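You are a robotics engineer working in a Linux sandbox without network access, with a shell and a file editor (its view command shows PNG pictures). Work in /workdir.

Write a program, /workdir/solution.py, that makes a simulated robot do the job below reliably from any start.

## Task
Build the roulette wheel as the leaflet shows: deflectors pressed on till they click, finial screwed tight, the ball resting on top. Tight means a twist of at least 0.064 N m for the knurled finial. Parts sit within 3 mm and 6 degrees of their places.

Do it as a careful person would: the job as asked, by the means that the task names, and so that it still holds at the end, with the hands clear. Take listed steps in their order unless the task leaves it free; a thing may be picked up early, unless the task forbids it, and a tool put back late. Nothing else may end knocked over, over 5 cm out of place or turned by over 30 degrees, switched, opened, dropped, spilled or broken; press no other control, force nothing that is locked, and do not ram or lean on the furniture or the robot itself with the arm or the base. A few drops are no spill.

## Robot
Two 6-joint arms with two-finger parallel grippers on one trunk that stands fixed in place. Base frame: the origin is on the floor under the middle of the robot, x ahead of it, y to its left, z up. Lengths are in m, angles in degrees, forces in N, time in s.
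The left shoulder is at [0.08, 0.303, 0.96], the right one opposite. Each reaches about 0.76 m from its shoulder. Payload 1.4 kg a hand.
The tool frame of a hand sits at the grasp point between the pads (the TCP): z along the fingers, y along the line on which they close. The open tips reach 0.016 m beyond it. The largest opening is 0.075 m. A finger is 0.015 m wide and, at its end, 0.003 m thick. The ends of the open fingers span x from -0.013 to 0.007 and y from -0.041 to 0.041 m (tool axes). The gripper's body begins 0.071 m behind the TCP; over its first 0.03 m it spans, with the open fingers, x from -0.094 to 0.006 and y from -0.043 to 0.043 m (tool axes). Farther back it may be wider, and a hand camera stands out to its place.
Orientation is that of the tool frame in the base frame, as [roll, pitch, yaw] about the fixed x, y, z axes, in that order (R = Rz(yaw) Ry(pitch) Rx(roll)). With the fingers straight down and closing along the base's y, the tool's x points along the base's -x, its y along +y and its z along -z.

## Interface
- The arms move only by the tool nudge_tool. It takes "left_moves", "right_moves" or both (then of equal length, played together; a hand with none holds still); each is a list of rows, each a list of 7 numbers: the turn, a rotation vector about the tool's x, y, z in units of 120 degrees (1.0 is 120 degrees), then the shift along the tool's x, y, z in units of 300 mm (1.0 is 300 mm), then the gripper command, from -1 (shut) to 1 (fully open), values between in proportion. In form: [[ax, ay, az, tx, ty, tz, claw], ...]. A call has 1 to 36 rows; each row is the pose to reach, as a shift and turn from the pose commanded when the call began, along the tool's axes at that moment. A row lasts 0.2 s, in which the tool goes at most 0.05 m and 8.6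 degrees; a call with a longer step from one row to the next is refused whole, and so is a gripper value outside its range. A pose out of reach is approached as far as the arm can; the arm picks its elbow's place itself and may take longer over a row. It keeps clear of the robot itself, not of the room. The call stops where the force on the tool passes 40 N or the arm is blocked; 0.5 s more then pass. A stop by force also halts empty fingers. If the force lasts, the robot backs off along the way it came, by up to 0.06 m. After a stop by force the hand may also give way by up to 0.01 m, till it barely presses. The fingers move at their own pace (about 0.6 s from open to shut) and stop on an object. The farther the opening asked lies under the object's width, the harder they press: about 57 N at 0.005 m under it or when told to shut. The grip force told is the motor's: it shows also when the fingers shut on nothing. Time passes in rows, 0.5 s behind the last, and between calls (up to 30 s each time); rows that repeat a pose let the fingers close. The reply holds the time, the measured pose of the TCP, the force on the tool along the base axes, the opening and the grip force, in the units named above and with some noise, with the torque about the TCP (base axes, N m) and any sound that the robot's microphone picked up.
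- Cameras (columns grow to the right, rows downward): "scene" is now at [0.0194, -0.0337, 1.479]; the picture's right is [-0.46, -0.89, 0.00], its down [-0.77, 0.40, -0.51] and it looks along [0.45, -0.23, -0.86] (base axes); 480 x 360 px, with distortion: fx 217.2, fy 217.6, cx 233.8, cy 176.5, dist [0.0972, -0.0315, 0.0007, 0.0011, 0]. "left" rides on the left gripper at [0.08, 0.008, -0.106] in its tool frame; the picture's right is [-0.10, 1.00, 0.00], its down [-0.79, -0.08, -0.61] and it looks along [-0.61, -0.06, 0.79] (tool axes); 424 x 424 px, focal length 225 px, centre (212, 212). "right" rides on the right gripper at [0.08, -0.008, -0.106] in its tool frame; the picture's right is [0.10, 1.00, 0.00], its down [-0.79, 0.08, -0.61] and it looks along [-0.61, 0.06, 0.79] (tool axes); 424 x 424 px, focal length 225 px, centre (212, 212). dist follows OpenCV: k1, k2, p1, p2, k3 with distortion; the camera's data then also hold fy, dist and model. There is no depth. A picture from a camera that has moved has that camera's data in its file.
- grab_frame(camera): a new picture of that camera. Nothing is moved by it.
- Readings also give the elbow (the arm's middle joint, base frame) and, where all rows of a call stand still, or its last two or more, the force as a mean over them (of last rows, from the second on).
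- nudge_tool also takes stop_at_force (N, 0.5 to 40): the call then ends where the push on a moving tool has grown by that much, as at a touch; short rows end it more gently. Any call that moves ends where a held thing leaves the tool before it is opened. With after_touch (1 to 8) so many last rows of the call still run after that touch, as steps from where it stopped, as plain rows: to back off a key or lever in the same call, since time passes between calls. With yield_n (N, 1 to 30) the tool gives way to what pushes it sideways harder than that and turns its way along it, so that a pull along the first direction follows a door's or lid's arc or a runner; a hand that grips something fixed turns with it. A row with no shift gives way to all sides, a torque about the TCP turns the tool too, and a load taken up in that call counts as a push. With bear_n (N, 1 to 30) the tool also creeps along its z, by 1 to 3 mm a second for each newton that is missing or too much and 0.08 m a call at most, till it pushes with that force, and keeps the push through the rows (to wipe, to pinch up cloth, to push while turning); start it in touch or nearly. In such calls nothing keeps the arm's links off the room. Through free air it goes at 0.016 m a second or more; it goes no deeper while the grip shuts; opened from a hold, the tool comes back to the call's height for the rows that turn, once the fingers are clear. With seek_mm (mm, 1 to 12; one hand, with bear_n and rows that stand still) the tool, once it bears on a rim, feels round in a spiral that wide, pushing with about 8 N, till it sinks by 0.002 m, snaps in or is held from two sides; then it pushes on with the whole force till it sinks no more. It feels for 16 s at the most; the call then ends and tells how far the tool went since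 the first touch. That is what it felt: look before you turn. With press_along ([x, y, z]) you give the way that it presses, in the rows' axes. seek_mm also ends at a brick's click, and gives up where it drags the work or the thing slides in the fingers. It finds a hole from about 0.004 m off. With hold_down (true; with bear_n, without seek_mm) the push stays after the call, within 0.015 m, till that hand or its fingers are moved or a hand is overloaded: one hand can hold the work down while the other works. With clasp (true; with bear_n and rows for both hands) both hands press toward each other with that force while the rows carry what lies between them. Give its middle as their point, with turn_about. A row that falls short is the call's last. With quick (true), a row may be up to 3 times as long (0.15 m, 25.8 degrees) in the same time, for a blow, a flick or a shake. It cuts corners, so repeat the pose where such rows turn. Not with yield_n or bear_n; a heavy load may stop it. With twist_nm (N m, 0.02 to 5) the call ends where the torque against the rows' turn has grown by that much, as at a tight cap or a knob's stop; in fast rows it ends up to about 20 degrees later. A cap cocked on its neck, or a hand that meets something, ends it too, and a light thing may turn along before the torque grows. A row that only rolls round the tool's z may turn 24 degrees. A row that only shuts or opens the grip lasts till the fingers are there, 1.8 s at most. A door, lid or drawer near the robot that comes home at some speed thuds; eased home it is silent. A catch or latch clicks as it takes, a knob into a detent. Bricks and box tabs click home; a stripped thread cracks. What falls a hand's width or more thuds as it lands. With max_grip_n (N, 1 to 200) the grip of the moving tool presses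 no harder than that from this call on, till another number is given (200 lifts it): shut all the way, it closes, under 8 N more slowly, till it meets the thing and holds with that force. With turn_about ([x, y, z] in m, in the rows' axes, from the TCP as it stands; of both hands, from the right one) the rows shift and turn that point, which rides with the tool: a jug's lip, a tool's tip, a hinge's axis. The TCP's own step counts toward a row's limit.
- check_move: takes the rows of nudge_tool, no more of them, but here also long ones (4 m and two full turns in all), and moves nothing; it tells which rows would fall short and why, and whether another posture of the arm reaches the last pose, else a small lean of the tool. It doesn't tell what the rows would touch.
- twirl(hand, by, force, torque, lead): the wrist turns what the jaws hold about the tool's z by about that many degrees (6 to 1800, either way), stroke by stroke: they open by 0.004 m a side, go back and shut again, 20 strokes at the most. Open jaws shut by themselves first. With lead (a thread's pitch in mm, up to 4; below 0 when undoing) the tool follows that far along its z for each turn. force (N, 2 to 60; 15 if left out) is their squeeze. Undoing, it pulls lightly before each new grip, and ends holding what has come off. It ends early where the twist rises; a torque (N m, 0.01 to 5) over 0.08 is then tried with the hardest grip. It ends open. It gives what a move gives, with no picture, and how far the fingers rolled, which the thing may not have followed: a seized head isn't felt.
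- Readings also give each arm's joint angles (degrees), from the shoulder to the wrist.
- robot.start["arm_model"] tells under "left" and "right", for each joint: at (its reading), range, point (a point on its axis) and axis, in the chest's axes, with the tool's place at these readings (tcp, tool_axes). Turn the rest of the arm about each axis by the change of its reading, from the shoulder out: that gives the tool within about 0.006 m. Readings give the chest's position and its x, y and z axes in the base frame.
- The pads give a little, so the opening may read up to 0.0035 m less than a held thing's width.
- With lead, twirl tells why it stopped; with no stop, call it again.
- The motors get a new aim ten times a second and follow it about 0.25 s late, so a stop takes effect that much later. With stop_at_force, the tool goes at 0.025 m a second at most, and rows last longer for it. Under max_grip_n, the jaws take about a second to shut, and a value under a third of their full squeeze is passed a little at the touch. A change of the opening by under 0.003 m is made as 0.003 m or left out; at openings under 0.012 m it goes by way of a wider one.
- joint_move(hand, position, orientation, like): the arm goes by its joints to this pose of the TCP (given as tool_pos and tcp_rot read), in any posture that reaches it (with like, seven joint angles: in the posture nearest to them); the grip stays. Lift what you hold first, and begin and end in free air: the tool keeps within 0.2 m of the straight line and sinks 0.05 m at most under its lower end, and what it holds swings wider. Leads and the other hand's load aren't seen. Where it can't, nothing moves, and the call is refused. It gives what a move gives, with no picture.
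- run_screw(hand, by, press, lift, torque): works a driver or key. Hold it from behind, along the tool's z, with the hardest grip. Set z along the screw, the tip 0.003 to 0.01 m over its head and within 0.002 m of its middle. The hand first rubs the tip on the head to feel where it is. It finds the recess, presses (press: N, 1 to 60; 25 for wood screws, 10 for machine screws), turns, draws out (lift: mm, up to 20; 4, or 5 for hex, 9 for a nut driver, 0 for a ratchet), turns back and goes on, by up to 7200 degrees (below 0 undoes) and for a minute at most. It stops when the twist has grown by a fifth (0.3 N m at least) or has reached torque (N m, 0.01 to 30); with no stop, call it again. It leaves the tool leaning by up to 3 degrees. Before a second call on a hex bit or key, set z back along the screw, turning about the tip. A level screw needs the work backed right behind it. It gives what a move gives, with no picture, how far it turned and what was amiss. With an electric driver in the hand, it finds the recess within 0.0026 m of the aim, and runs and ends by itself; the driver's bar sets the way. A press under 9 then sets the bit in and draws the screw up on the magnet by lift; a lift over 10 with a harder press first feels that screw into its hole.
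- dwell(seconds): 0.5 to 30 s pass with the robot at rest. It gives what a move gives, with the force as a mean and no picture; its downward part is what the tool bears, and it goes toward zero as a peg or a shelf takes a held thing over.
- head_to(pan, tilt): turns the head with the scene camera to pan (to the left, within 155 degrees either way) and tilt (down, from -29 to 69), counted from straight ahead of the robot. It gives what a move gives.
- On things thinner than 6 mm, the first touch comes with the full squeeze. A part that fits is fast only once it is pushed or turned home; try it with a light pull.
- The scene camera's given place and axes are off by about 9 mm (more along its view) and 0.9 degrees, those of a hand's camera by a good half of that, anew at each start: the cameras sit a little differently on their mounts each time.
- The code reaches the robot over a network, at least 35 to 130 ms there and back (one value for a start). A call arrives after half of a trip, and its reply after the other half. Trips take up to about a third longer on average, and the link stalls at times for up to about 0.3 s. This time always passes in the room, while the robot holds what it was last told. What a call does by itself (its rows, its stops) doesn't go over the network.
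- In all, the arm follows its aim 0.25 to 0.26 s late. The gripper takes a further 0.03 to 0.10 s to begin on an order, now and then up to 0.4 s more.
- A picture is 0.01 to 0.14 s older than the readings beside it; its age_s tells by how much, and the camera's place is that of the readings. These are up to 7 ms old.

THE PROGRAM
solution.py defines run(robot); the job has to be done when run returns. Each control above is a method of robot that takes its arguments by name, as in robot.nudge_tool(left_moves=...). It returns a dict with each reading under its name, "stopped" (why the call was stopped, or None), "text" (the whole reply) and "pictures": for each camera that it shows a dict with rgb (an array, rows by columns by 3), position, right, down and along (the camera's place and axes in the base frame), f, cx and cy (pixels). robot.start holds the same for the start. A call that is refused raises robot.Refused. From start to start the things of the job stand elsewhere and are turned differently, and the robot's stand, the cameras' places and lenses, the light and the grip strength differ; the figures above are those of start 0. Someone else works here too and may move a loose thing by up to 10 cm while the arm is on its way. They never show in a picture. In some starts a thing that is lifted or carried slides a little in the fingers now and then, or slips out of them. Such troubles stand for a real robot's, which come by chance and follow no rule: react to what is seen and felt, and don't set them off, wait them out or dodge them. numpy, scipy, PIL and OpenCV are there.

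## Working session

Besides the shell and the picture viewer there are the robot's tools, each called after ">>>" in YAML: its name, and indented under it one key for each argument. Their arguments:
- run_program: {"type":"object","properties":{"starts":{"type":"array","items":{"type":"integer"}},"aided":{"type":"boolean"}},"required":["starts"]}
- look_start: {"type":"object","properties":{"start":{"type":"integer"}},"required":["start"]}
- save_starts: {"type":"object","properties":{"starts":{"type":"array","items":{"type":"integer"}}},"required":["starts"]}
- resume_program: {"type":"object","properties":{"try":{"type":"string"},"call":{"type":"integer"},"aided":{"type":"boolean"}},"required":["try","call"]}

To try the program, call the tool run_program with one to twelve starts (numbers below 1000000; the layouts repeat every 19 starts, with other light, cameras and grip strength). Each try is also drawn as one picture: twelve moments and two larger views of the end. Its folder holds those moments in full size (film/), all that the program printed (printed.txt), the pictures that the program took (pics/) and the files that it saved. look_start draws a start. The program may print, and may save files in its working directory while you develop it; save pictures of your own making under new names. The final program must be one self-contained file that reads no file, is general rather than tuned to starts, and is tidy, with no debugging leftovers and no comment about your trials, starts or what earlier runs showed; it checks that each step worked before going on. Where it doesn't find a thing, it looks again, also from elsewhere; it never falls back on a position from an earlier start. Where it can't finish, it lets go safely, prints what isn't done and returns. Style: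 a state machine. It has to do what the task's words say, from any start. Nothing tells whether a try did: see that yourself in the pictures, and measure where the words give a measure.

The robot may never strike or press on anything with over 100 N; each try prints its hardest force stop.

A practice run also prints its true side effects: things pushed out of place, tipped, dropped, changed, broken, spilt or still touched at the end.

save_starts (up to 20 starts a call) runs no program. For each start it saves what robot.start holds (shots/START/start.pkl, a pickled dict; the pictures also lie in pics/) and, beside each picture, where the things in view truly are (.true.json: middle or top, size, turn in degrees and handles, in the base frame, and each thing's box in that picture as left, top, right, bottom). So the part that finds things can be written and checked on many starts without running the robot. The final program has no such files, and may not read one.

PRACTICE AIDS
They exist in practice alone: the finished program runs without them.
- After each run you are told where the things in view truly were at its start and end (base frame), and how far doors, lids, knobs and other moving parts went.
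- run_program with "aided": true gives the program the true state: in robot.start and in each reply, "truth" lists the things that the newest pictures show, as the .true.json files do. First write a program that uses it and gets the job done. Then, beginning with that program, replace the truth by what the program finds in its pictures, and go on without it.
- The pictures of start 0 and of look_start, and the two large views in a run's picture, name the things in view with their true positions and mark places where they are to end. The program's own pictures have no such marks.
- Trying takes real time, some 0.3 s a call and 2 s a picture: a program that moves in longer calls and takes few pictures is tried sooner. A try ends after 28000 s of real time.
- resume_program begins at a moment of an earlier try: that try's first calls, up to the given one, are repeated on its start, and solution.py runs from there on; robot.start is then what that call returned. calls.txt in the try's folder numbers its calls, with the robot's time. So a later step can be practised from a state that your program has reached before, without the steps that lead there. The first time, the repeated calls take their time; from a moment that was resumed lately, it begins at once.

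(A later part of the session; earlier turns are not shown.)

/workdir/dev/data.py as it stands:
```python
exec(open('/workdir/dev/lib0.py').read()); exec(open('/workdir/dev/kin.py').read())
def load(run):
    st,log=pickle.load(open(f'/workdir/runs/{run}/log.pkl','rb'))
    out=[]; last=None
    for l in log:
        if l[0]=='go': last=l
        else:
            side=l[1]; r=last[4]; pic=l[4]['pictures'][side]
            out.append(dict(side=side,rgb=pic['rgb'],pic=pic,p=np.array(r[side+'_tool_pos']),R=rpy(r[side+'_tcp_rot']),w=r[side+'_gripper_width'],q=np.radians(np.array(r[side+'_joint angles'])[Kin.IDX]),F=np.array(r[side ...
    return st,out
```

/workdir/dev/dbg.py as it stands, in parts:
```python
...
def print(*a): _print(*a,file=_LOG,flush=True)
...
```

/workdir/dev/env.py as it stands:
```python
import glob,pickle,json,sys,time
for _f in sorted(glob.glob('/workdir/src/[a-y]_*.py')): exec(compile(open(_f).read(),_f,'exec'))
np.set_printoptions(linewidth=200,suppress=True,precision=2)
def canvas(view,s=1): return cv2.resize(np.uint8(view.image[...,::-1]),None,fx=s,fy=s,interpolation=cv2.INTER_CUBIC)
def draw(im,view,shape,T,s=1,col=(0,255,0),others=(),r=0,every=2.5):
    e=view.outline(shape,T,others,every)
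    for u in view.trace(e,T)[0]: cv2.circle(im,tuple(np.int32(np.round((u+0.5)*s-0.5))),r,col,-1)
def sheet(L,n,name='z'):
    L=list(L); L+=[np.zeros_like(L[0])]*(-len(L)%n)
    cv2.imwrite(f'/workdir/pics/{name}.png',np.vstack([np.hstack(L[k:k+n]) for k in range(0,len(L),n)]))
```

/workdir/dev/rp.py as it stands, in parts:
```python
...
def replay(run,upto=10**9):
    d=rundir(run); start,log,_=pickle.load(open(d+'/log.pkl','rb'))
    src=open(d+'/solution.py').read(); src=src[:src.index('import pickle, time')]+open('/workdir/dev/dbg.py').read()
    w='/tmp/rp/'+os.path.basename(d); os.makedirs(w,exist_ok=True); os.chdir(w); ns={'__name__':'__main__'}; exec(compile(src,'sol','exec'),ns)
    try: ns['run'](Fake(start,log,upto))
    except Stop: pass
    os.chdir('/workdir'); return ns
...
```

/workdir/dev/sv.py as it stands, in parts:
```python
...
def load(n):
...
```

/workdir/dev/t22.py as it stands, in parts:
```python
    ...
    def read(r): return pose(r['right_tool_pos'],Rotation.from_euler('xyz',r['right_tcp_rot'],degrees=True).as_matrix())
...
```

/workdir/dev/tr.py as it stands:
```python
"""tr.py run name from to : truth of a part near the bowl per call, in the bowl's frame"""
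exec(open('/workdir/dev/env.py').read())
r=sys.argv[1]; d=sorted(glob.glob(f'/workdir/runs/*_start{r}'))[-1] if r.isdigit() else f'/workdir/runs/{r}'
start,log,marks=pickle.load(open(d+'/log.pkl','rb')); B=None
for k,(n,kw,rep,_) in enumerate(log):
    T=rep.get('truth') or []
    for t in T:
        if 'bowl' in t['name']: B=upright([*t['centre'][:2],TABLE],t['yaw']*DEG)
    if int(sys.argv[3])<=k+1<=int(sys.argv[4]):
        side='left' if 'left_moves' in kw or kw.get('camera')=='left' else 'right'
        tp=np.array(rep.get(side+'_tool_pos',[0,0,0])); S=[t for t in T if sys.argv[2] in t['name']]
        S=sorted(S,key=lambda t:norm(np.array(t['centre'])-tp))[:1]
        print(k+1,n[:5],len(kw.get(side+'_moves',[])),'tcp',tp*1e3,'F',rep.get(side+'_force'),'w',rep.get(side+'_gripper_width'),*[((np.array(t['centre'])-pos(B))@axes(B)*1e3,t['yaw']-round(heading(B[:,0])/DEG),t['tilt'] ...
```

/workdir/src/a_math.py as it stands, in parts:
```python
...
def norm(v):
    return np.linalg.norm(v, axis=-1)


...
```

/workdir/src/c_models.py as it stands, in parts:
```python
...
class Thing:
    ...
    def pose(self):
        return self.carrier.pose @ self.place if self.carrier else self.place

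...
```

```bash
cat /tmp/bash_jobs.1000/98267ffb816a/stdout; env | grep -i thread; grep -c . /workdir/runs/03[12]*/log2.txt; tail -qn1 /workdir/runs/03[12]*/log2.txt
```

```text
=== 13
STATE SURVEY 13 25.00 cpu 2 #14
found wheel 0.64 [ 0.77 -0.14  0.75] 0.00 #67
found cone 1.42 [0.34 0.09 0.75] 0.00 #67
found turret 1.19 [0.28 0.24 0.75] 0.00 #67
found finial 0.90 [ 0.52 -0.37  0.75] 86.03 #67
found bearing 1.02 [ 0.68 -0.22  0.74] 0.00 #67
found collar 1.39 [0.42 0.34 0.74] 0.00 #67
found ball 1.59 [ 0.63 -0.17  0.75] 0.00 #67
found spacer 1.39 [ 0.66 -0.28  0.74] 0.00 #67
found cross 0.76 [0.45 0.19 0.74] 0.00 #67
found deflector 0.73 [0.48 0.36 0.74] 0.00 #67
found deflector 0.72 [0.39 0.28 0.74] 0.00 #67
found deflector 0.65 [ 0.41 -0.06  0.74] 0.00 #67
found deflector 0.62 [0.31 0.29 0.74] 0.00 #67
carry deflector 1.52 left 13.00 seat [-0.1   0.    0.05] #67
carry deflector 2.74 left 29.00 seat [-0.   -0.1   0.05] #103
carry deflector 3.51 left 41.00 seat [0.   0.1  0.05] #138
carry deflector inf None None table None #178
CHOOSE: no way to carry the deflector
carry deflector inf None None table None #183
CHOOSE: no way to carry the deflector
carry deflector inf None None table None #191
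CHOOSE: no way to carry the deflector
carry deflector inf None None table None #194
CHOOSE: no way to carry the deflector
carry deflector inf None None table None #197
CHOOSE: no way to carry the deflector
carry deflector inf None None table None #200
CHOOSE: no way to carry the deflector
carry deflector inf None None table None #203
CHOOSE: no way to carry the deflector
carry deflector inf None None table None #206
CHOOSE: no way to carry the deflector
carry deflector inf None None table None #209
CHOOSE: no way to carry the deflector
STATE FINISH 10 185.10 cpu 63 #211
=== 15
STATE SURVEY 13 22.50 cpu 2 #14
found wheel 0.79 [ 0.42 -0.72  0.75] 0.00 #45
found cone 1.31 [ 0.28 -0.14  0.75] 0.00 #45
found turret 1.15 [ 0.51 -0.01  0.75] 0.00 #45
found finial 1.05 [0.59 0.08 0.74] 109.14 #45
found bearing 0.79 [ 0.27 -0.68  0.74] 0.00 #45
found collar 1.26 [0.39 0.05 0.74] 0.00 #45
found ball 1.61 [ 0.27 -0.59  0.75] 0.00 #45
found spacer 1.49 [ 0.31 -0.56  0.74] 0.00 #45
found cross 0.91 [ 0.51 -0.17  0.74] 0.00 #45
found deflector 0.70 [ 0.56 -0.19  0.74] 0.00 #45
found deflector 0.69 [ 0.42 -0.07  0.74] 0.00 #45
found deflector 0.67 [ 0.39 -0.1   0.74] 0.00 #45
found deflector 0.63 [ 0.57 -0.08  0.74] 0.00 #45
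carry deflector 1.06 right 1.00 seat [0.1  0.   0.05] #45
The deflector is not where it seemed to be.
carry deflector 1.07 right 1.00 seat [0.1  0.   0.05] #55
carry deflector 1.46 right 13.00 seat [-0.1   0.    0.05] #88
carry deflector 1.76 right 5.00 seat [-0.1   0.    0.05] #91
The deflector is not where it seemed to be.
carry deflector 1.84 right 17.00 seat [-0.1   0.    0.05] #96
   STOPPED stopped in row 12 (right hand): the force on the tool passed its limit at 43 N ( call 98
INSPECT: the right arm was stopped: stopped in row 12 (right hand): the force on the tool passed its limit at 
carry deflector 1.84 right 17.00 seat [-0.1   0.    0.05] #99
   STOPPED stopped in row 6 (right hand): the force on the tool passed its limit at 45 N (t call 100
INSPECT: the right arm was stopped: stopped in row 6 (right hand): the force on the tool passed its limit at 4
carry deflector 1.84 right 17.00 seat [-0.1   0.    0.05] #101
   STOPPED stopped in row 1 (right hand): the force on the tool passed its limit at 40 N (t call 102
INSPECT: the right arm was stopped: stopped in row 1 (right hand): the force on the tool passed its limit at 4
   STOPPED stopped in row 8 (right hand): the force on the tool passed its limit at 40 N (t call 103
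carry deflector 1.84 right 17.00 seat [-0.1   0.    0.05] #103
   STOPPED stopped in row 2 (right hand): the force on the tool passed its limit at 40 N (t call 106
INSPECT: the right arm was stopped: stopped in row 2 (right hand): the force on the tool passed its limit at 4
carry deflector 1.84 right 17.00 seat [-0.1   0.    0.05] #107
   STOPPED stopped in row 8 (right hand): the force on the tool passed its limit at 40 N (t call 108
INSPECT: the right arm was stopped: stopped in row 8 (right hand): the force on the tool passed its limit at 4
carry deflector 1.84 right 17.00 seat [-0.1   0.    0.05] #109
   STOPPED stopped in row 8 (right hand): the force on the tool passed its limit at 40 N (t call 110
INSPECT: the right arm was stopped: stopped in row 8 (right hand): the force on the tool passed its limit at 4
carry deflector 1.84 right 17.00 seat [-0.1   0.    0.05] #111
   STOPPED stopped in row 8 (right hand): the force on the tool passed its limit at 58 N (t call 112
INSPECT: the right arm was stopped: stopped in row 8 (right hand): the force on the tool passed its limit at 5
carry deflector 1.84 right 17.00 seat [-0.1   0.    0.05] #113
   STOPPED stopped in row 6 (right hand): the force on the tool passed its limit at 40 N (t call 114
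INSPECT: the right arm was stopped: stopped in row 6 (right hand): the force on the tool passed its limit at 4
carry deflector 1.84 right 17.00 seat [-0.1   0.    0.05] #115
   STOPPED stopped in row 6 (right hand): the force on the tool passed its limit at 40 N (t call 118
INSPECT: the right arm was stopped: stopped in row 6 (right hand): the force on the tool passed its limit at 4
STATE FINISH 12 236.10 cpu 56 #118
   STOPPED stopped in row 5 (right hand): the force on the tool passed its limit at 40 N (t call 119
FINISH: the right arm was stopped: stopped in row 5 (right hand): the force on the tool passed its limit at 40
=== 17
STATE SURVEY 13 23.00 cpu 2 #14
found wheel 0.74 [ 0.58 -0.67  0.75] 0.00 #53
found cone 1.25 [ 0.57 -0.07  0.76] 10.15 #53
found turret 1.20 [ 0.37 -0.08  0.75] 0.00 #53
found finial 0.95 [ 0.19 -0.31  0.75] 87.14 #53
found bearing 1.25 [ 0.34 -0.52  0.74] 0.00 #53
found collar 1.09 [0.55 0.03 0.74] 0.00 #53
found ball 1.56 [ 0.41 -0.55  0.75] 0.00 #53
found spacer 1.24 [ 0.64 -0.39  0.74] 0.00 #53
found deflector 0.88 [ 0.47 -0.06  0.74] 0.00 #53
found deflector 0.81 [0.47 0.03 0.74] 0.00 #53
found deflector 0.75 [ 0.65 -0.07  0.74] 0.00 #53
found deflector 0.62 [ 0.39 -0.04  0.74] 0.00 #53
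carry deflector 1.28 right 1.00 seat [-0.1   0.    0.05] #53
carry deflector 1.28 right 5.00 seat [-0.1   0.    0.05] #55
carry deflector 1.28 right 1.00 seat [-0.1   0.    0.05] #57
The deflector is not where it seemed to be.
carry deflector 1.28 right 5.00 seat [-0.1   0.    0.05] #60
carry deflector 1.59 right 17.00 seat [0.1  0.   0.05] #88
FIT: the deflector did not go on
carry deflector 1.24 right 17.00 seat [0.1  0.   0.05] #138
carry deflector 3.67 right 37.00 table [ 0.33 -0.13  0.73] #160
carry deflector 1.46 right 1.00 seat [-0.   -0.1   0.05] #190
STATE SEARCH 10 363.70 cpu 57 #225
found deflector 0.62 [0.33 0.06 0.74] 0.00 #231
carry cone 1.78 right 29.00 table [ 0.58 -0.07  0.73] #231
carry turret 0.77 right 1.00 table [ 0.4  -0.07  0.73] #251
STATE FINISH 10 1195.90 cpu 674 #522
/workdir/runs/031_start16/log2.txt:512
/workdir/runs/031_start4/log2.txt:472
/workdir/runs/032_start10/log2.txt:244
/workdir/runs/032_start13/log2.txt:206
/workdir/runs/032_start15/log2.txt:143
/workdir/runs/032_start17/log2.txt:470
/workdir/runs/032_start3/log2.txt:585
/workdir/runs/032_start8/log2.txt:639
/workdir/runs/032_start9/log2.txt:329
The wheel is built.
The wheel is built.
Not done: deflector, deflector, deflector, spacer, bearing, wheel, cone, turret, cross, collar, finial, ball
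Not done: deflector, spacer, bearing, wheel, cone, turret, cross, collar, finial, ball
Not done: deflector, deflector, deflector, spacer, bearing, wheel, cone, turret, cross, collar, finial, ball
Not done: deflector, spacer, bearing, wheel, cone, turret, cross, collar, finial, ball
The wheel is built.
Not done: deflector, spacer, bearing, wheel, cone, turret, cross, collar, finial, ball
Not done: deflector, deflector, spacer, bearing, wheel, cone, turret, cross, collar, finial, ball
```

```bash
cd /workdir && for s in 15 17 9; do echo "== $s"; grep -B7 "not where it seemed" runs/032_start$s/log2.txt | grep -E "^(see|gripped|The|STATE (PICK|INSP))" | head -24 | cut -c1-110; done; python3 - <<'EOF'
import pickle,numpy as np
st,log,_=pickle.load(open('/workdir/runs/032_start15/log.pkl','rb'))
for k in list(range(95,103))+[111]:
    n,kw,r,_=log[k]
    if n=='nudge_tool': print(k+1,len(kw['right_moves']),r['right_joint angles'],r['right_tool_pos'],r['right_tcp_rot'],r['right_force'],r['stopped'])
st,log,_=pickle.load(open('/workdir/runs/032_start3/log.pkl','rb'))
for k,(n,kw,r,_) in enumerate(log):
    if r.get('stopped') and 'twist' not in r['stopped']: print(k+1,len(kw['right_moves']),r['right_joint angles'],r['right_tool_pos'],r['right_tcp_rot'],r['right_force'],r['stopped'])
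EOF
grep -B3 -A3 "passed its limit" runs/032_start3/log2.txt | cut -c1-150
```

```text
== 15
see deflector 0.08 98 0.74 [ 0.94 -5.64 -0.77 -0.09 -0.06 -3.59] #49
STATE INSPECT 13 113.90 cpu 44 #49
see deflector 0.05 95 0.24 [-2.91 -1.24  0.65  0.12  0.07  1.44] #51
see deflector 0.08 91 4.93 [ 4.27 15.39 -0.1   0.25 -0.13  7.55] #53
see deflector 0.23 64 23.97 [34.04  9.47 -0.25 -0.17 -0.35 10.92] #55
The deflector is not where it seemed to be.
STATE INSPECT 12 167.00 cpu 48 #88
see deflector 0.32 93 14.54 [-17.96  17.07   1.51  -0.43  -0.28  24.21] #91
see cross 0.89 233 10.01 [ 9.31 -6.56  3.92  0.53 -0.55 -1.13] #91
STATE PICK 12 173.20 cpu 50 #91
see deflector 0.01 91 16.15 [-3.1  -2.88 -1.25 -0.5   0.61  5.25] #96
The deflector is not where it seemed to be.
== 17
see deflector 0.63 90 3.10 [-1.06  1.21  3.12  0.76 -0.63 -0.97] #57
see cone 1.30 109 1.12 [-5.83  3.5  -1.01 -0.62 -0.79  0.34] #57
see deflector 0.06 101 1.88 [ 0.51 -0.78  0.77  0.09 -0.03  1.05] #57
STATE PICK 13 125.50 cpu 43 #57
see deflector 0.04 91 4.50 [-3.   -1.19 -0.22 -0.04  0.16 -0.56] #60
The deflector is not where it seemed to be.
== 9
see deflector 0.39 109 2.69 [ 0.21 -1.25  1.1   0.63  0.27  0.65] #52
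see deflector 0.39 119 8.31 [-0.6  -1.28 -0.35  0.76  0.33 -1.17] #54
see deflector 0.28 119 3.04 [-0.37 -0.67 -0.36  0.54  0.32 -0.86] #62
gripped 0.00 42.70 [ 0.07 -0.48  0.95  0.05  0.04  0.02] #63
The deflector is not where it seemed to be.
STATE INSPECT 11 318.20 cpu 54 #189
see deflector 0.31 92 10.43 [ 11.92  14.58  -1.71   0.28   0.36 -13.57] #191
see deflector 0.19 93 5.91 [-6.16  2.1  -3.68  0.25  0.41 21.65] #193
see deflector 0.27 91 5.44 [-10.96   3.32  -4.37   0.14  -0.05  -8.78] #195
The deflector is not where it seemed to be.
STATE INSPECT 11 328.20 cpu 55 #195
see deflector 0.37 91 11.10 [ 19.02  -6.34   1.36  -0.14   0.09 -16.24] #197
see spacer 1.41 69 0.56 [ 0.4  -0.86  0.99 -0.29 -0.3  -0.03] #197
STATE PICK 11 331.20 cpu 55 #197
see deflector 0.31 91 8.23 [-0.36 -2.8  -3.2   0.09  0.49  0.78] #200
The deflector is not where it seemed to be.
STATE INSPECT 10 405.30 cpu 65 #245
see deflector 0.63 38 4.54 [  1.56  -0.08   0.61  -0.12   0.02 -25.3 ] #248
STATE PICK 10 413.50 cpu 65 #248
see deflector 0.53 92 46.27 [ 1.11  2.63 -6.9   0.49 -0.66 13.48] #253
The deflector is not where it seemed to be.
see bowl 1.33 79 0.86 [ 0.02 -0.05  0.26  0.1   0.03  0.02] #328
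see deflector 0.26 72 13.96 [ -1.42  -7.98   1.22  -0.35  -0.19 -41.99] #263
The deflector is not where it seemed to be.
97 1 [11.6, 62.3, 0.0, 41.5, 66.1, 92.4, 46.0] [0.563, -0.1717, 0.8395] [174.3, 8.8, 145.0] [1.2, 0.4, -0.7] None
98 12 [24.3, 72.2, 0.0, 33.8, 55.7, 89.6, -0.4] [0.567, -0.0696, 0.7884] [179.7, 18.3, -155.2] [7.1, 2.3, -0.1] stopped in row 12 (right hand): the force on the tool passed its limit at 43 N (the readings are from after the stop); the commanded pose is now the measured one
99 18 [23.9, 54.6, 0.0, 29.8, 69.9, 89.4, -0.7] [0.5513, -0.0811, 0.9606] [179.8, 25.7, -155.3] [-5.2, -3.3, -2.6] None
100 7 [24.2, 66.1, 0.0, 35.0, 65.1, 89.4, -0.6] [0.541, -0.0823, 0.8348] [179.6, 13.8, -155.1] [-0.4, 0.0, 0.8] stopped in row 6 (right hand): the force on the tool passed its limit at 45 N (the readings are from after the stop); the commanded pose is now the measured one
101 12 [24.0, 58.0, 0.0, 32.5, 67.3, 89.3, -0.9] [0.5523, -0.0798, 0.9191] [179.7, 22.2, -155.1] [-24.3, -9.8, -11.3] None
102 7 [24.0, 59.3, 0.0, 35.2, 64.8, 89.5, -0.7] [0.5528, -0.0798, 0.8945] [179.8, 20.7, -155.2] [3.3, 2.0, 1.5] stopped in row 1 (right hand): the force on the tool passed its limit at 40 N (the readings are from after the stop); the commanded pose is now the measured one
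103 9 [24.0, 61.1, 0.0, 32.2, 65.4, 89.3, -1.0] [0.5577, -0.0768, 0.8931] [179.6, 21.3, -155.0] [1.8, 0.7, -0.4] stopped in row 8 (right hand): the force on the tool passed its limit at 40 N (the readings are from after the stop); the commanded pose is now the measured one
112 8 [24.5, 74.2, 0.0, 32.3, 65.8, 89.3, -1.3] [0.5282, -0.0857, 0.7759] [179.5, 7.8, -154.2] [-7.0, -2.9, -1.5] stopped in row 8 (right hand): the force on the tool passed its limit at 58 N (the readings are from after the stop); the commanded pose is now the measured one
304 2 [-58.6, 46.8, 0.0, 88.6, 40.2, 91.0, -4.0] [0.2638, -0.6462, 0.7653] [-178.7, 4.3, 125.4] [0.0, 0.8, 0.7] stopped in row 1 (right hand): the force on the tool passed its limit at 61 N (the readings are from after the stop); the commanded pose is now the measured one
608 30 [-1.2, 21.2, 0.0, 104.6, 54.3, 89.9, -14.7] [0.3662, -0.3171, 0.8712] [179.9, -0.1, -166.5] [0.9, 0.8, -1.0] stopped in row 13 (right hand): the torque grew by the amount asked; the commanded pose is now the measured one
614 30 [3.9, 15.1, 0.0, 113.6, 52.4, 89.9, -75.9] [0.3643, -0.3218, 0.8682] [178.9, -0.2, -100.1] [1.2, -0.4, 1.2] stopped in row 4 (right hand): the torque grew by the amount asked; the commanded pose is now the measured one
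see bearing 0.96 157 3.46 [ 0.17  0.22 -1.3  -0.29  0.4   0.01] #295
settled [-1.99 -0.23  4.56 -0.07  0.68 -0.07] #302
see bearing 0.59 160 59.33 [-1.4   1.68 -3.1  -0.39 -2.09 -0.04] #303
   STOPPED stopped in row 1 (right hand): the force on the tool passed its limit at 61 N (t call 304
gripped 35.80 0.00 [-1.26  2.89  9.04 -1.   -0.41  0.04] #304
The bearing is not where it seemed to be.
STATE CHOOSE 8 472.10 cpu 84 #306
```

View /workdir/runs/032_start15/film.png

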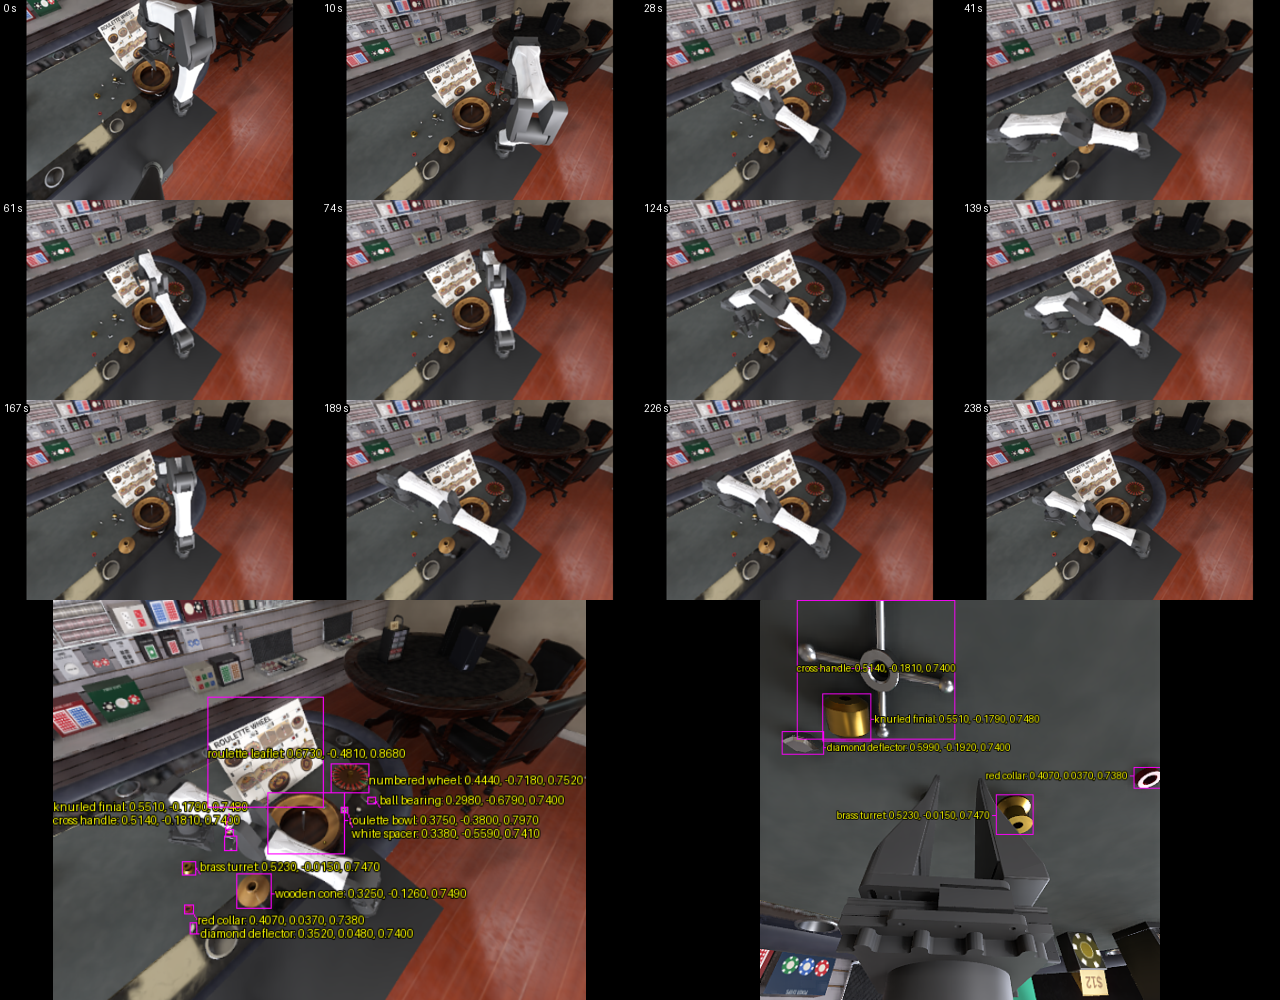

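```bash
cd /workdir && cat > dev/mv.py <<'EOF'
"""mv.py run: first sighting and moves of things on the table (truth)"""
exec(open('/workdir/dev/env.py').read())
r=sys.argv[1]; d=sorted(glob.glob(f'/workdir/runs/*_start{r}'))[-1] if r.isdigit() else f'/workdir/runs/{r}'
start,log,marks=pickle.load(open(d+'/log.pkl','rb')); seen=[]; out=[]
for k,rep in enumerate([start]+[l[2] for l in log]):
    for t in rep.get('truth') or []:
        c=np.array(t['centre']); n=t['name'].split()[-1]
        if n not in 'bowl spacer bearing wheel cone turret handle collar ball finial deflector leaflet stand'.split() or (c[2]>0.762 and n not in('bowl','leaflet')): continue
        if not any(m==n and norm(c-e)<0.006 for m,e in seen): seen.append((n,c)); out.append((n,k,c,t['tilt'],t['yaw']))
for n in sorted({o[0] for o in out}): print(n,' '.join(f"#{k}({c[0]:.3f},{c[1]:.3f}{f',t{t}' if t>1 else ''}{f',y{y:.0f}' if n in ('deflector','bowl') else ''})" for m,k,c,t,y in out if m==n))
EOF
for s in 15 17; do echo == $s; python3 dev/mv.py $s; done; python3 dev/ov.py 15 0 17@ 21@ 25@ 49 51 91 96 99@
```

```text
== 15
ball #0(0.295,-0.596)
bearing #0(0.298,-0.679)
bowl #0(0.375,-0.380,y-90)
collar #0(0.407,0.037)
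cone #0(0.325,-0.126)
deflector #0(0.575,-0.087,y179) #0(0.440,-0.081,y49) #0(0.352,0.048,y-29) #8(0.599,-0.192,y121)
finial #0(0.551,-0.179,t90)
handle #0(0.514,-0.181)
leaflet #0(0.673,-0.481)
spacer #0(0.338,-0.559)
stand #0(0.295,-0.596)
turret #0(0.523,-0.015)
wheel #0(0.444,-0.718)
== 17
ball #0(0.421,-0.549)
bearing #0(0.348,-0.518)
bowl #0(0.475,-0.330,y-90)
collar #0(0.554,0.029)
cone #0(0.581,-0.073,t10) #248(0.601,-0.074,t2)
deflector #0(0.481,0.035,y83) #0(0.656,-0.066,y4) #0(0.542,0.112,y-130) #0(0.475,-0.056,y-163) #184(0.343,-0.132,t2,y30) #186(0.341,-0.134,t2,y30)
finial #0(0.408,0.003) #54(0.409,0.069)
handle #0(0.554,-0.106)
leaflet #7(0.796,-0.321)
spacer #12(0.647,-0.392)
stand #0(0.421,-0.549)
turret #0(0.380,-0.074) #267(0.416,-0.075) #268(0.415,-0.076)
wheel #0(0.588,-0.670)
```

View /workdir/pics/z.png

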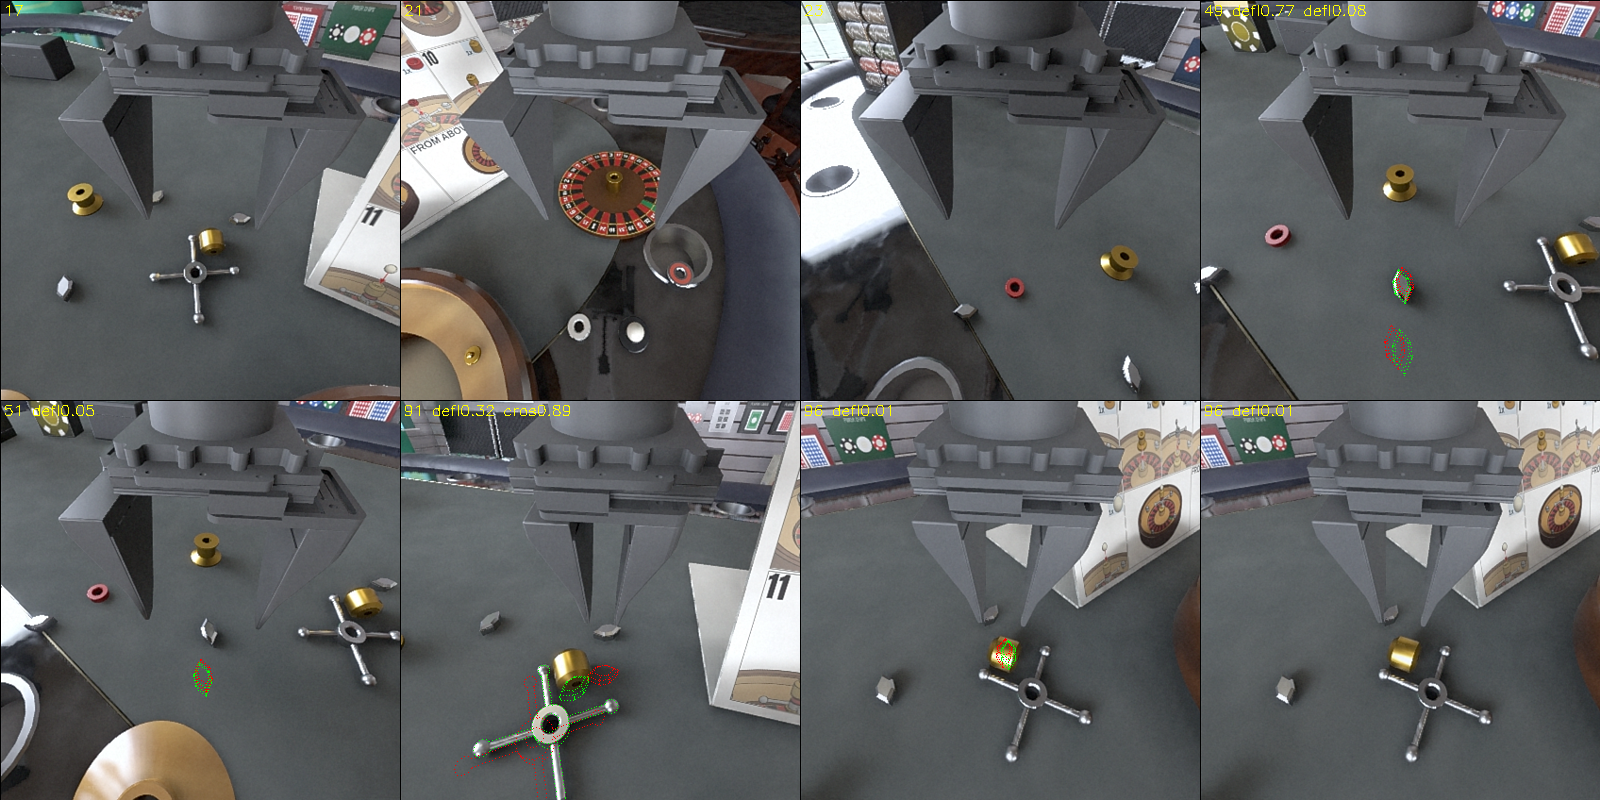

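```bash
cd /workdir && grep -m8 "see bowl" runs/032_start15/log2.txt; grep -m4 "see bowl" runs/032_start17/log2.txt; cat > /tmp/a.py <<'EOF'
import sys; sys.path.insert(0,'/workdir/dev')
from rp import *
import numpy as np
for r,n in (('15',14),('15',119),('17',14),('17',230),('4',14),('4',200)):
    ns=replay(r,n); B=ns['B']; e=B.calibration.errors[0]; D=ns['DEG']; a=B.arms[0]
    print(r,n,'joints',e[:6]/D,'base',e[6:9]*1e3,e[9:11]/D,'give',e[11:14]*1e3,'mount',ns['gap'](a.mount,a.first_mount)/ns['spread'](1e-3,D),flush=True)
EOF
OMP_NUM_THREADS=1 OPENBLAS_NUM_THREADS=1 timeout 500 python3 /tmp/a.py | grep -v left
```

```text
see bowl 1.34 225 15.88 [ 25.32 -22.56  10.94  -0.37  -6.8   -0.86] #14
see bowl 1.37 216 1.17 [-2.51  1.2  -0.79  0.6   0.49 -0.09] #14
see bowl 1.28 211 1.39 [ 1.97 -0.4   0.34  0.03 -0.5  -0.04] #14
see bowl 1.21 230 7.74 [-0.98 -0.75  3.6  -0.46 -0.01 -0.38] #14
see bowl 1.34 129 1.86 [ 0.93  0.39 -0.68  0.26  0.02  0.02] #70
see bowl 1.46 96 5.15 [-0.1  -0.5  -0.04  0.44  0.    0.02] #73
see bowl 1.36 99 3.97 [-0.21 -1.03 -1.45 -0.11  0.06 -0.07] #88
see bowl 1.31 232 1.01 [15.66 -5.92  4.94 -0.22 -1.85 -2.32] #14
see bowl 1.41 207 1.18 [ 1.5   0.37 -0.71  0.07 -0.33 -0.09] #14
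see bowl 1.22 222 0.52 [-0.24 -0.57 -0.12 -0.12 -0.12 -0.02] #14
see bowl 1.28 231 3.35 [-0.13  1.6   0.69  0.7   0.03  0.23] #14
15 14 joints [0. 0. 0. 0. 0. 0.] base [0. 0. 0.] [ 0.  -0.7] give [0.8 0.  5.5] mount [ 5.32  1.39 -6.07  0.03 -0.39 -0.14]
15 119 joints [0. 0. 0. 0. 0. 0.] base [0. 0. 0.] [ 0.  -0.7] give [0.8 0.  5.5] mount [ 5.32  1.39 -6.07  0.03 -0.39 -0.14]
17 14 joints [0. 0. 0. 0. 0. 0.] base [0. 0. 0.] [ 0.  -0.7] give [0.8 0.  5.5] mount [ 6.76 -2.02 -4.34 -0.21  0.16  0.85]
17 230 joints [0. 0. 0. 0. 0. 0.] base [0. 0. 0.] [ 0.  -0.7] give [0.8 0.  5.5] mount [ 6.76 -2.02 -4.34 -0.21  0.16  0.85]
4 14 joints [0. 0. 0. 0. 0. 0.] base [0. 0. 0.] [ 0.  -0.7] give [0.8 0.  5.5] mount [-2.7   0.22  2.66  0.09  0.17  0.64]
4 200 joints [ 0.53  0.04 -0.89  1.51  0.41 -0.06] base [ 2.78 -1.66  2.02] [ 0.29 -0.86] give [1.95 0.02 9.12] mount [-2.7   0.22  2.66  0.09  0.17  0.64]
```

```bash
cd /workdir && sed -i 's/errors\[0\]/errors[1]/; s/for r,n in .*/for r,n in (("15",14),("15",119),("17",14),("17",230)):/' /tmp/a.py && export OMP_NUM_THREADS=1 OPENBLAS_NUM_THREADS=1; timeout 500 python3 /tmp/a.py | grep -v left & cat > /tmp/b.py <<'EOF'
import sys; sys.path.insert(0,'/workdir/dev')
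from rp import *
import numpy as np
for r in ('15','17','9','4','3','8'):
    ns=replay(r,14); B=ns['B']; D=ns['DEG']
    st=ns['ROBOT'].start; t=[t for t in st['truth'] if 'bowl' in t['name']][0]
    print(r,'bowl err',(ns['pos'](B.bowl.pose)-t['centre'])[:2]*1e3,ns['heading'](B.bowl.pose[:,0])/D-t['yaw'],'roll',B.calibration.errors[1][5]/D,flush=True)
EOF
python3 /tmp/b.py; wait; sed -n 1,60p dev/errfit.py | cut -c1-200 | head -30
```

```text
15 bowl err [-25.42   2.33] -0.11080672011036086 roll 2.6356674229840014
17 bowl err [-9.08 -0.68] -0.28356324471516814 roll -2.8710875245719416
9 bowl err [0.42 3.03] 0.5038738404289518 roll -0.8271540448204127
4 bowl err [ 4.43 -0.66] 0.3579416983609889 roll 2.5272772807056034
3 bowl err [ 2.2  -4.57] -0.16364316959476355 roll -4.501829390794214
8 bowl err [ 4.   -0.29] -0.29748260085646905 roll 1.7481523762221574
15 14 joints [ 0.37  0.04  0.56  5.45 -0.83  2.64] base [ 2.79  1.67 -1.48] [-0.17 -0.57] give [0.47 1.98 4.84] mount [ 5.32  1.39 -6.07  0.03 -0.39 -0.14]
15 119 joints [-0.29 -0.37  0.67  5.24 -0.76  2.49] base [8.16 1.81 0.06] [-0.54 -0.43] give [0.89 3.2  5.44] mount [ 5.32  1.39 -6.07  0.03 -0.39 -0.14]
17 14 joints [ 0.05 -0.    0.28  1.57  0.31 -2.87] base [-0.03  0.37 -1.09] [ 0.04 -0.71] give [0.68 0.97 5.01] mount [ 6.76 -2.02 -4.34 -0.21  0.16  0.85]
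17 230 joints [ 0.22 -0.02  0.26  1.91  0.12 -3.22] base [-2.07  1.45 -3.62] [ 0.01 -0.78] give [0.52 0.56 6.19] mount [ 6.76 -2.02 -4.34 -0.21  0.16  0.85]
exec(open('data.py').read()); exec(open('edges.py').read())
from scipy.optimize import least_squares
np.set_printoptions(linewidth=200,suppress=True,precision=2)
G,views=pickle.load(open('bowl_fit.pkl','rb'))
for run,side in sorted({(d['run'],d['side']) for d in views}):
    st=pickle.load(open(f'../runs/{run}/log.pkl','rb'))[0]; K=Kin(st['arm_model'][side])
    E=[d for d in views if d['run']==run and d['side']==side]
    med=np.median([d['x'] for d in E],0)
    E=[d for d in E if np.abs(d['x'][:3]-med[:3]).max()<0.009 and np.median(np.abs(d['res'][:-6][d['m'][2]]))<0.8 and d['m'][2][144:].sum()>18]
    for d in E:
        p,R,J,P=K.fk(d['q'],True); d['Jk']=J; d['P']=P
        w=1/np.sqrt(1+d['res']**2); 
        d['C']=np.linalg.inv(d['J'].T@d['J'])
    def feats(d,mode):
        J=d['Jk']; A=[J]
        if 't' in mode: A.append(np.block([[d['R'],0*d['R']],[0*d['R'],d['R']]]))
        if 'b' in mode: A.append(np.eye(6))
        if 'g' in mode:
            P=d['P']; ax=J[3:].T; ms=[(P[1]+P[2])/2,(P[2]+P[3])/2,P[4],(P[5]*2+d['p'])/3]; m=[1.4,1.0,0.8,0.9]; first=[1,2,3,5]
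            tau=np.array([sum(mi*9.81*np.cross(c-P[j],[0,0,-1])@ax[j] for c,mi,f in zip(ms,m,first) if f>=j) for j in range(6)])
            A.append((J*tau)[:,1:5])
        return np.hstack(A)
    print(run,side,len(E),'meas sd',np.median([np.sqrt(np.diag(d['C'])) for d in E],0)*np.r_[[1e3]*3,[57.3]*3])
    for mode in ('','b','t','g','bg','tbg'):
        W=np.r_[[1/0.5e-3]*3,[1/0.004]*3]
        A=np.vstack([feats(d,mode)*W[:,None] for d in E]); y=np.concatenate([d['x']*W for d in E])
        A=np.vstack([A,np.eye(A.shape[1])/0.05]); y=np.r_[y,np.zeros(A.shape[1])]
        s=least_squares(lambda c:A@c-y,np.zeros(A.shape[1]),lambda c:A,loss='soft_l1')
        r=s.fun[:6*len(E)].reshape(-1,6)/W*np.r_[[1e3]*3,[57.3]*3]
        print('  %-4s'%mode,'mad',np.median(np.abs(r),0)*1.48,'dq',np.degrees(s.x[:6]),s.x[6:]*1e3)
```

```bash
cd /workdir && grep -B12 -A14 "passed its limit" runs/032_start3/log2.txt | grep -v "^found\|^scan" | cut -c1-110; python3 dev/tr.py 3 bearing 290 304 | cut -c1-130; python3 dev/ov.py 3 70 288 292 295 303
```

```text
STATE INSPECT 8 442.80 cpu 81 #279
see bearing 1.08 158 1.73 [ 1.82 -3.41  1.65 -0.61  0.06  0.02] #282
STATE CHOOSE 8 449.20 cpu 81 #282
carry bearing 0.28 right 5.00 seat [0.   0.   0.02] #282
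STATE PICK 8 449.20 cpu 83 #282
see bearing 0.98 142 1.39 [ 0.19  0.76  1.61 -0.13 -0.06  0.05] #285
settled [-1.5  -1.53 -3.23 -0.36 -0.07 -0.01] #286
see bearing 0.94 157 3.12 [-0.99 -0.02  0.23 -0.53  0.47 -0.05] #287
settled [-0.3  -1.41  6.04 -0.22  0.36  0.  ] #294
see bearing 0.96 157 3.46 [ 0.17  0.22 -1.3  -0.29  0.4   0.01] #295
settled [-1.99 -0.23  4.56 -0.07  0.68 -0.07] #302
see bearing 0.59 160 59.33 [-1.4   1.68 -3.1  -0.39 -2.09 -0.04] #303
   STOPPED stopped in row 1 (right hand): the force on the tool passed its limit at 61 N (t call 304
gripped 35.80 0.00 [-1.26  2.89  9.04 -1.   -0.41  0.04] #304
The bearing is not where it seemed to be.
STATE CHOOSE 8 472.10 cpu 84 #306
STATE SEARCH 8 472.10 cpu 84 #306
STATE CHOOSE 8 480.10 cpu 84 #313
carry bearing 0.27 right 5.00 seat [0.   0.   0.02] #313
STATE INSPECT 8 480.10 cpu 86 #313
see bearing 0.97 127 1.13 [-0.32  0.59  2.83 -0.12 -0.49 -0.  ] #315
STATE CHOOSE 8 483.90 cpu 86 #315
carry bearing 0.27 right 5.00 seat [0.   0.   0.02] #315
290 nudge 1 tcp [ 266.9 -647.7  767.6] F [1.2, -0.9, 10.3] w 0.0446 (array([331.36, -90.49,   5.  ]), 116.0, 0) 
291 nudge 1 tcp [ 267.  -647.6  767.2] F [-0.3, 1.9, 12.0] w 0.0449 (array([331.36, -90.49,   5.  ]), 116.0, 0) 
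292 nudge 1 tcp [ 265.8 -648.3  767.3] F [-1.2, 1.5, 12.6] w 0.0446 (array([331.36, -90.49,   5.  ]), 116.0, 0) 
293 nudge 1 tcp [ 265.2 -648.8  767. ] F [-0.4, 3.5, 14.1] w 0.0446 (array([331.36, -90.49,   5.  ]), 116.0, 0) 
294 nudge 1 tcp [ 265.2 -648.8  766.9] F [-0.8, 1.2, 17.0] w 0.0446 (array([331.36, -90.49,   5.  ]), 116.0, 0) 
295 grab_ 0 tcp [0. 0. 0.] F None w None (array([331.36, -90.49,   5.  ]), 116.0, 0) 
296 nudge 1 tcp [ 264.9 -648.7  766.3] F [0.0, 3.4, 21.9] w 0.0446 (array([331.36, -90.49,   5.  ]), 116.0, 0) 
297 nudge 1 tcp [ 264.9 -648.7  765.9] F [1.3, 1.0, 24.1] w 0.0446 (array([331.36, -90.49,   5.  ]), 116.0, 0) 
298 nudge 1 tcp [ 264.6 -648.9  765.5] F [0.7, 2.7, 27.5] w 0.0446 (array([331.36, -90.49,   5.  ]), 116.0, 0) 
299 nudge 1 tcp [ 264.5 -648.8  765.2] F [-0.6, 4.4, 29.2] w 0.0446 (array([331.36, -90.49,   5.  ]), 116.0, 0) 
300 nudge 1 tcp [ 263.6 -647.4  763. ] F [-0.1, 3.5, 31.9] w 0.0446 (array([331.36, -90.49,   5.  ]), 116.0, 0) 
301 nudge 1 tcp [ 262.7 -645.7  760.3] F [0.0, 3.4, 34.7] w 0.0446 (array([331.36, -90.49,   5.  ]), 116.0, 0) 
302 nudge 1 tcp [ 263.5 -647.1  760.9] F [-1.2, 5.2, 35.2] w 0.0446 (array([331.36, -90.49,   5.  ]), 116.0, 0) 
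303 grab_ 0 tcp [0. 0. 0.] F None w None (array([331.36, -90.49,   5.  ]), 116.0, 0) 
304 nudge 2 tcp [ 263.8 -646.2  765.3] F [0.0, 0.8, 0.7] w 0.0358 (array([311.64, -70.17,   5.  ]), 113.0, 0) stopped in row 1 (ri
```

View /workdir/pics/z.png

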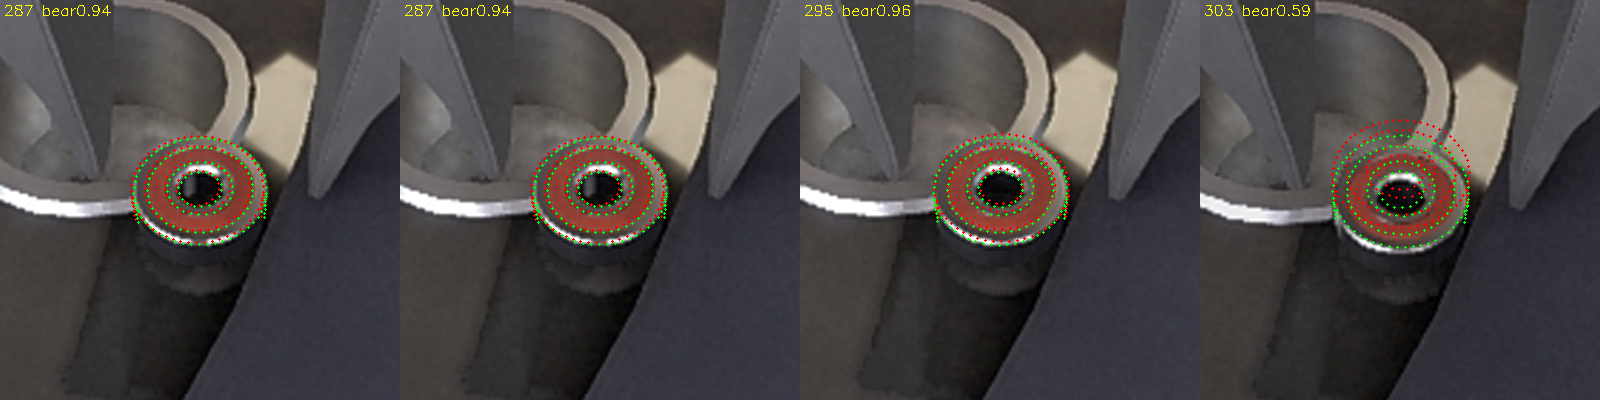

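```bash
cd /workdir && python3 dev/tr.py 8 defl 272 291 | cut -c1-120 | awk 'NR%2==0'; python3 dev/mv.py 13 | grep -E "defl|bowl|wheel|leaf"; grep -A4 "carry deflector inf" runs/032_start13/log2.txt | head -5;  for s in 17 10; do grep -B32 -m1 "did not go on" runs/032_start$s/log2.txt | grep -E "^(gripped|lower|feel|aligned|settled)" | head -12| cut -c1-90; done; python3 dev/ov.py 8 0 279 280 290 && cp pics/z.png pics/z1.png && python3 dev/ov.py 13 60 180 && python3 -c "
import cv2,numpy as np
cv2.imwrite('pics/z.png',np.hstack([cv2.imread('pics/z1.png'),cv2.imread('pics/z.png')]))"
```

```text
273 grab_ 0 tcp [0. 0. 0.] F None w None (array([  -0., -104.,   55.]), 0.0, 0) 
275 nudge 1 tcp [ 600.1 -287.2  757.1] F [4.0, 0.9, 2.8] w 0.0274 (array([-39., 170.,   5.]), 216.0, 0) 
277 nudge 1 tcp [ 599.3 -285.3  757. ] F [5.1, 0.7, 0.9] w 0.0274 (array([-39., 170.,   5.]), 216.0, 0) 
279 nudge 1 tcp [ 599.1 -286.7  756.9] F [6.4, 0.3, 2.3] w 0.0274 (array([-39., 170.,   5.]), 216.0, 0) 
281 grab_ 0 tcp [0. 0. 0.] F None w None (array([  -0., -104.,   55.]), 0.0, 0) 
283 nudge 1 tcp [ 598.4 -285.1  756.2] F [0.5, 1.0, 2.4] w 0.0274 (array([-39., 170.,   5.]), 216.0, 0) 
285 nudge 1 tcp [ 598.2 -285.   755.9] F [-0.6, 0.1, 2.8] w 0.0274 (array([-39., 170.,   5.]), 216.0, 0) 
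287 nudge 1 tcp [ 598.2 -284.4  755.5] F [-1.0, -0.1, 2.8] w 0.0274 (array([-39., 170.,   5.]), 216.0, 0) 
289 grab_ 0 tcp [0. 0. 0.] F None w None (array([  -0., -104.,   55.]), 0.0, 0) 
291 nudge 7 tcp [ 572.7 -280.8  777.7] F [-3.1, 0.4, -0.6] w 0.0114 (array([-44., 149.,  27.]), 210.0, 5) 
bowl #0(0.554,-0.002,y-45)
deflector #0(0.478,0.359,y92) #0(0.351,0.257,y126) #0(0.393,0.275,y142) #0(0.308,0.290,y68)
leaflet #7(0.743,0.238)
wheel #0(0.772,-0.138)
carry deflector inf None None table None #178
STATE INSPECT 10 185.10 cpu 50 #178
see deflector 0.33 76 10.45 [ -1.81 -12.1   -1.4   -0.11  -0.28  32.07] #182
STATE CHOOSE 10 185.10 cpu 50 #182
CHOOSE: no way to carry the deflector
settled [-0.29  0.03 -0.56  0.06  0.07 -0.24] #99
gripped 11.40 57.40 [-1.19 -0.75 -1.87 -0.01 -0.24 -0.28] #101
aligned 18.00 [ 0.06  0.03 -1.27  0.18  0.07  0.09] #109
aligned 9.00 [-0.13  0.05 -0.35  0.42 -0.19  0.  ] #111
lower -1.70 [ 0.22 -0.27  5.88] [-0.5 -0.9  4.8]  None #112
feel [-0.3  -1.24  6.27] [-2.2  1.2  3.6]  #113
lower 11.00 [-1.33 -0.08 10.49] [-0.7 -1.3  0.4]  None #114
aligned 9.00 [-0.05 -0.38  0.1   0.01  0.35  0.12] #117
lower -1.70 [ 0.66 -0.57  6.34] [0.6 0.5 6.9]  None #118
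feel [ 0.73 -0.27  6.31] [-0.7  0.5  4.8]  #119
lower 11.00 [-1.28  1.66  8.61] [-1.3  0.6 -1. ]  None #120
aligned 9.00 [ 0.28  0.2  -0.47 -0.    0.07  0.07] #123
settled [ 0.68  0.27  1.67  0.07 -0.31  0.03] #103
gripped 11.40 56.80 [ 0.93 -0.33  0.4   0.23  0.38 -0.13] #105
aligned 18.00 [-0.69 -0.56 -1.01  0.18  0.19  0.11] #111
aligned 9.00 [-0.09 -0.22 -0.53  0.05  0.07 -0.23] #118
lower -1.70 [1.18 0.03 3.98] [ 1.2 -0.2  4.2]  None #119
feel [ 0.74 -0.08  3.45] [-0.5  0.6  2.4]  #120
lower 11.00 [ 0.12 -0.31  8.94] [ 1.3  1.1 -0.6]  None #121
aligned 9.00 [ 0.23 -0.4  -0.24  0.09 -0.13 -0.13] #129
lower -1.70 [0.37 0.22 4.27] [-0.9 -0.4  2.6]  None #130
feel [ 0.82 -0.24  4.46] [ 0.1 -0.1  3. ]  #131
lower 11.00 [-1.03 -0.67  9.69] [-0.4 -0.5 -0.3]  None #132
aligned 9.00 [-0.23  0.3   0.51 -0.13 -0.07 -0.23] #136
```

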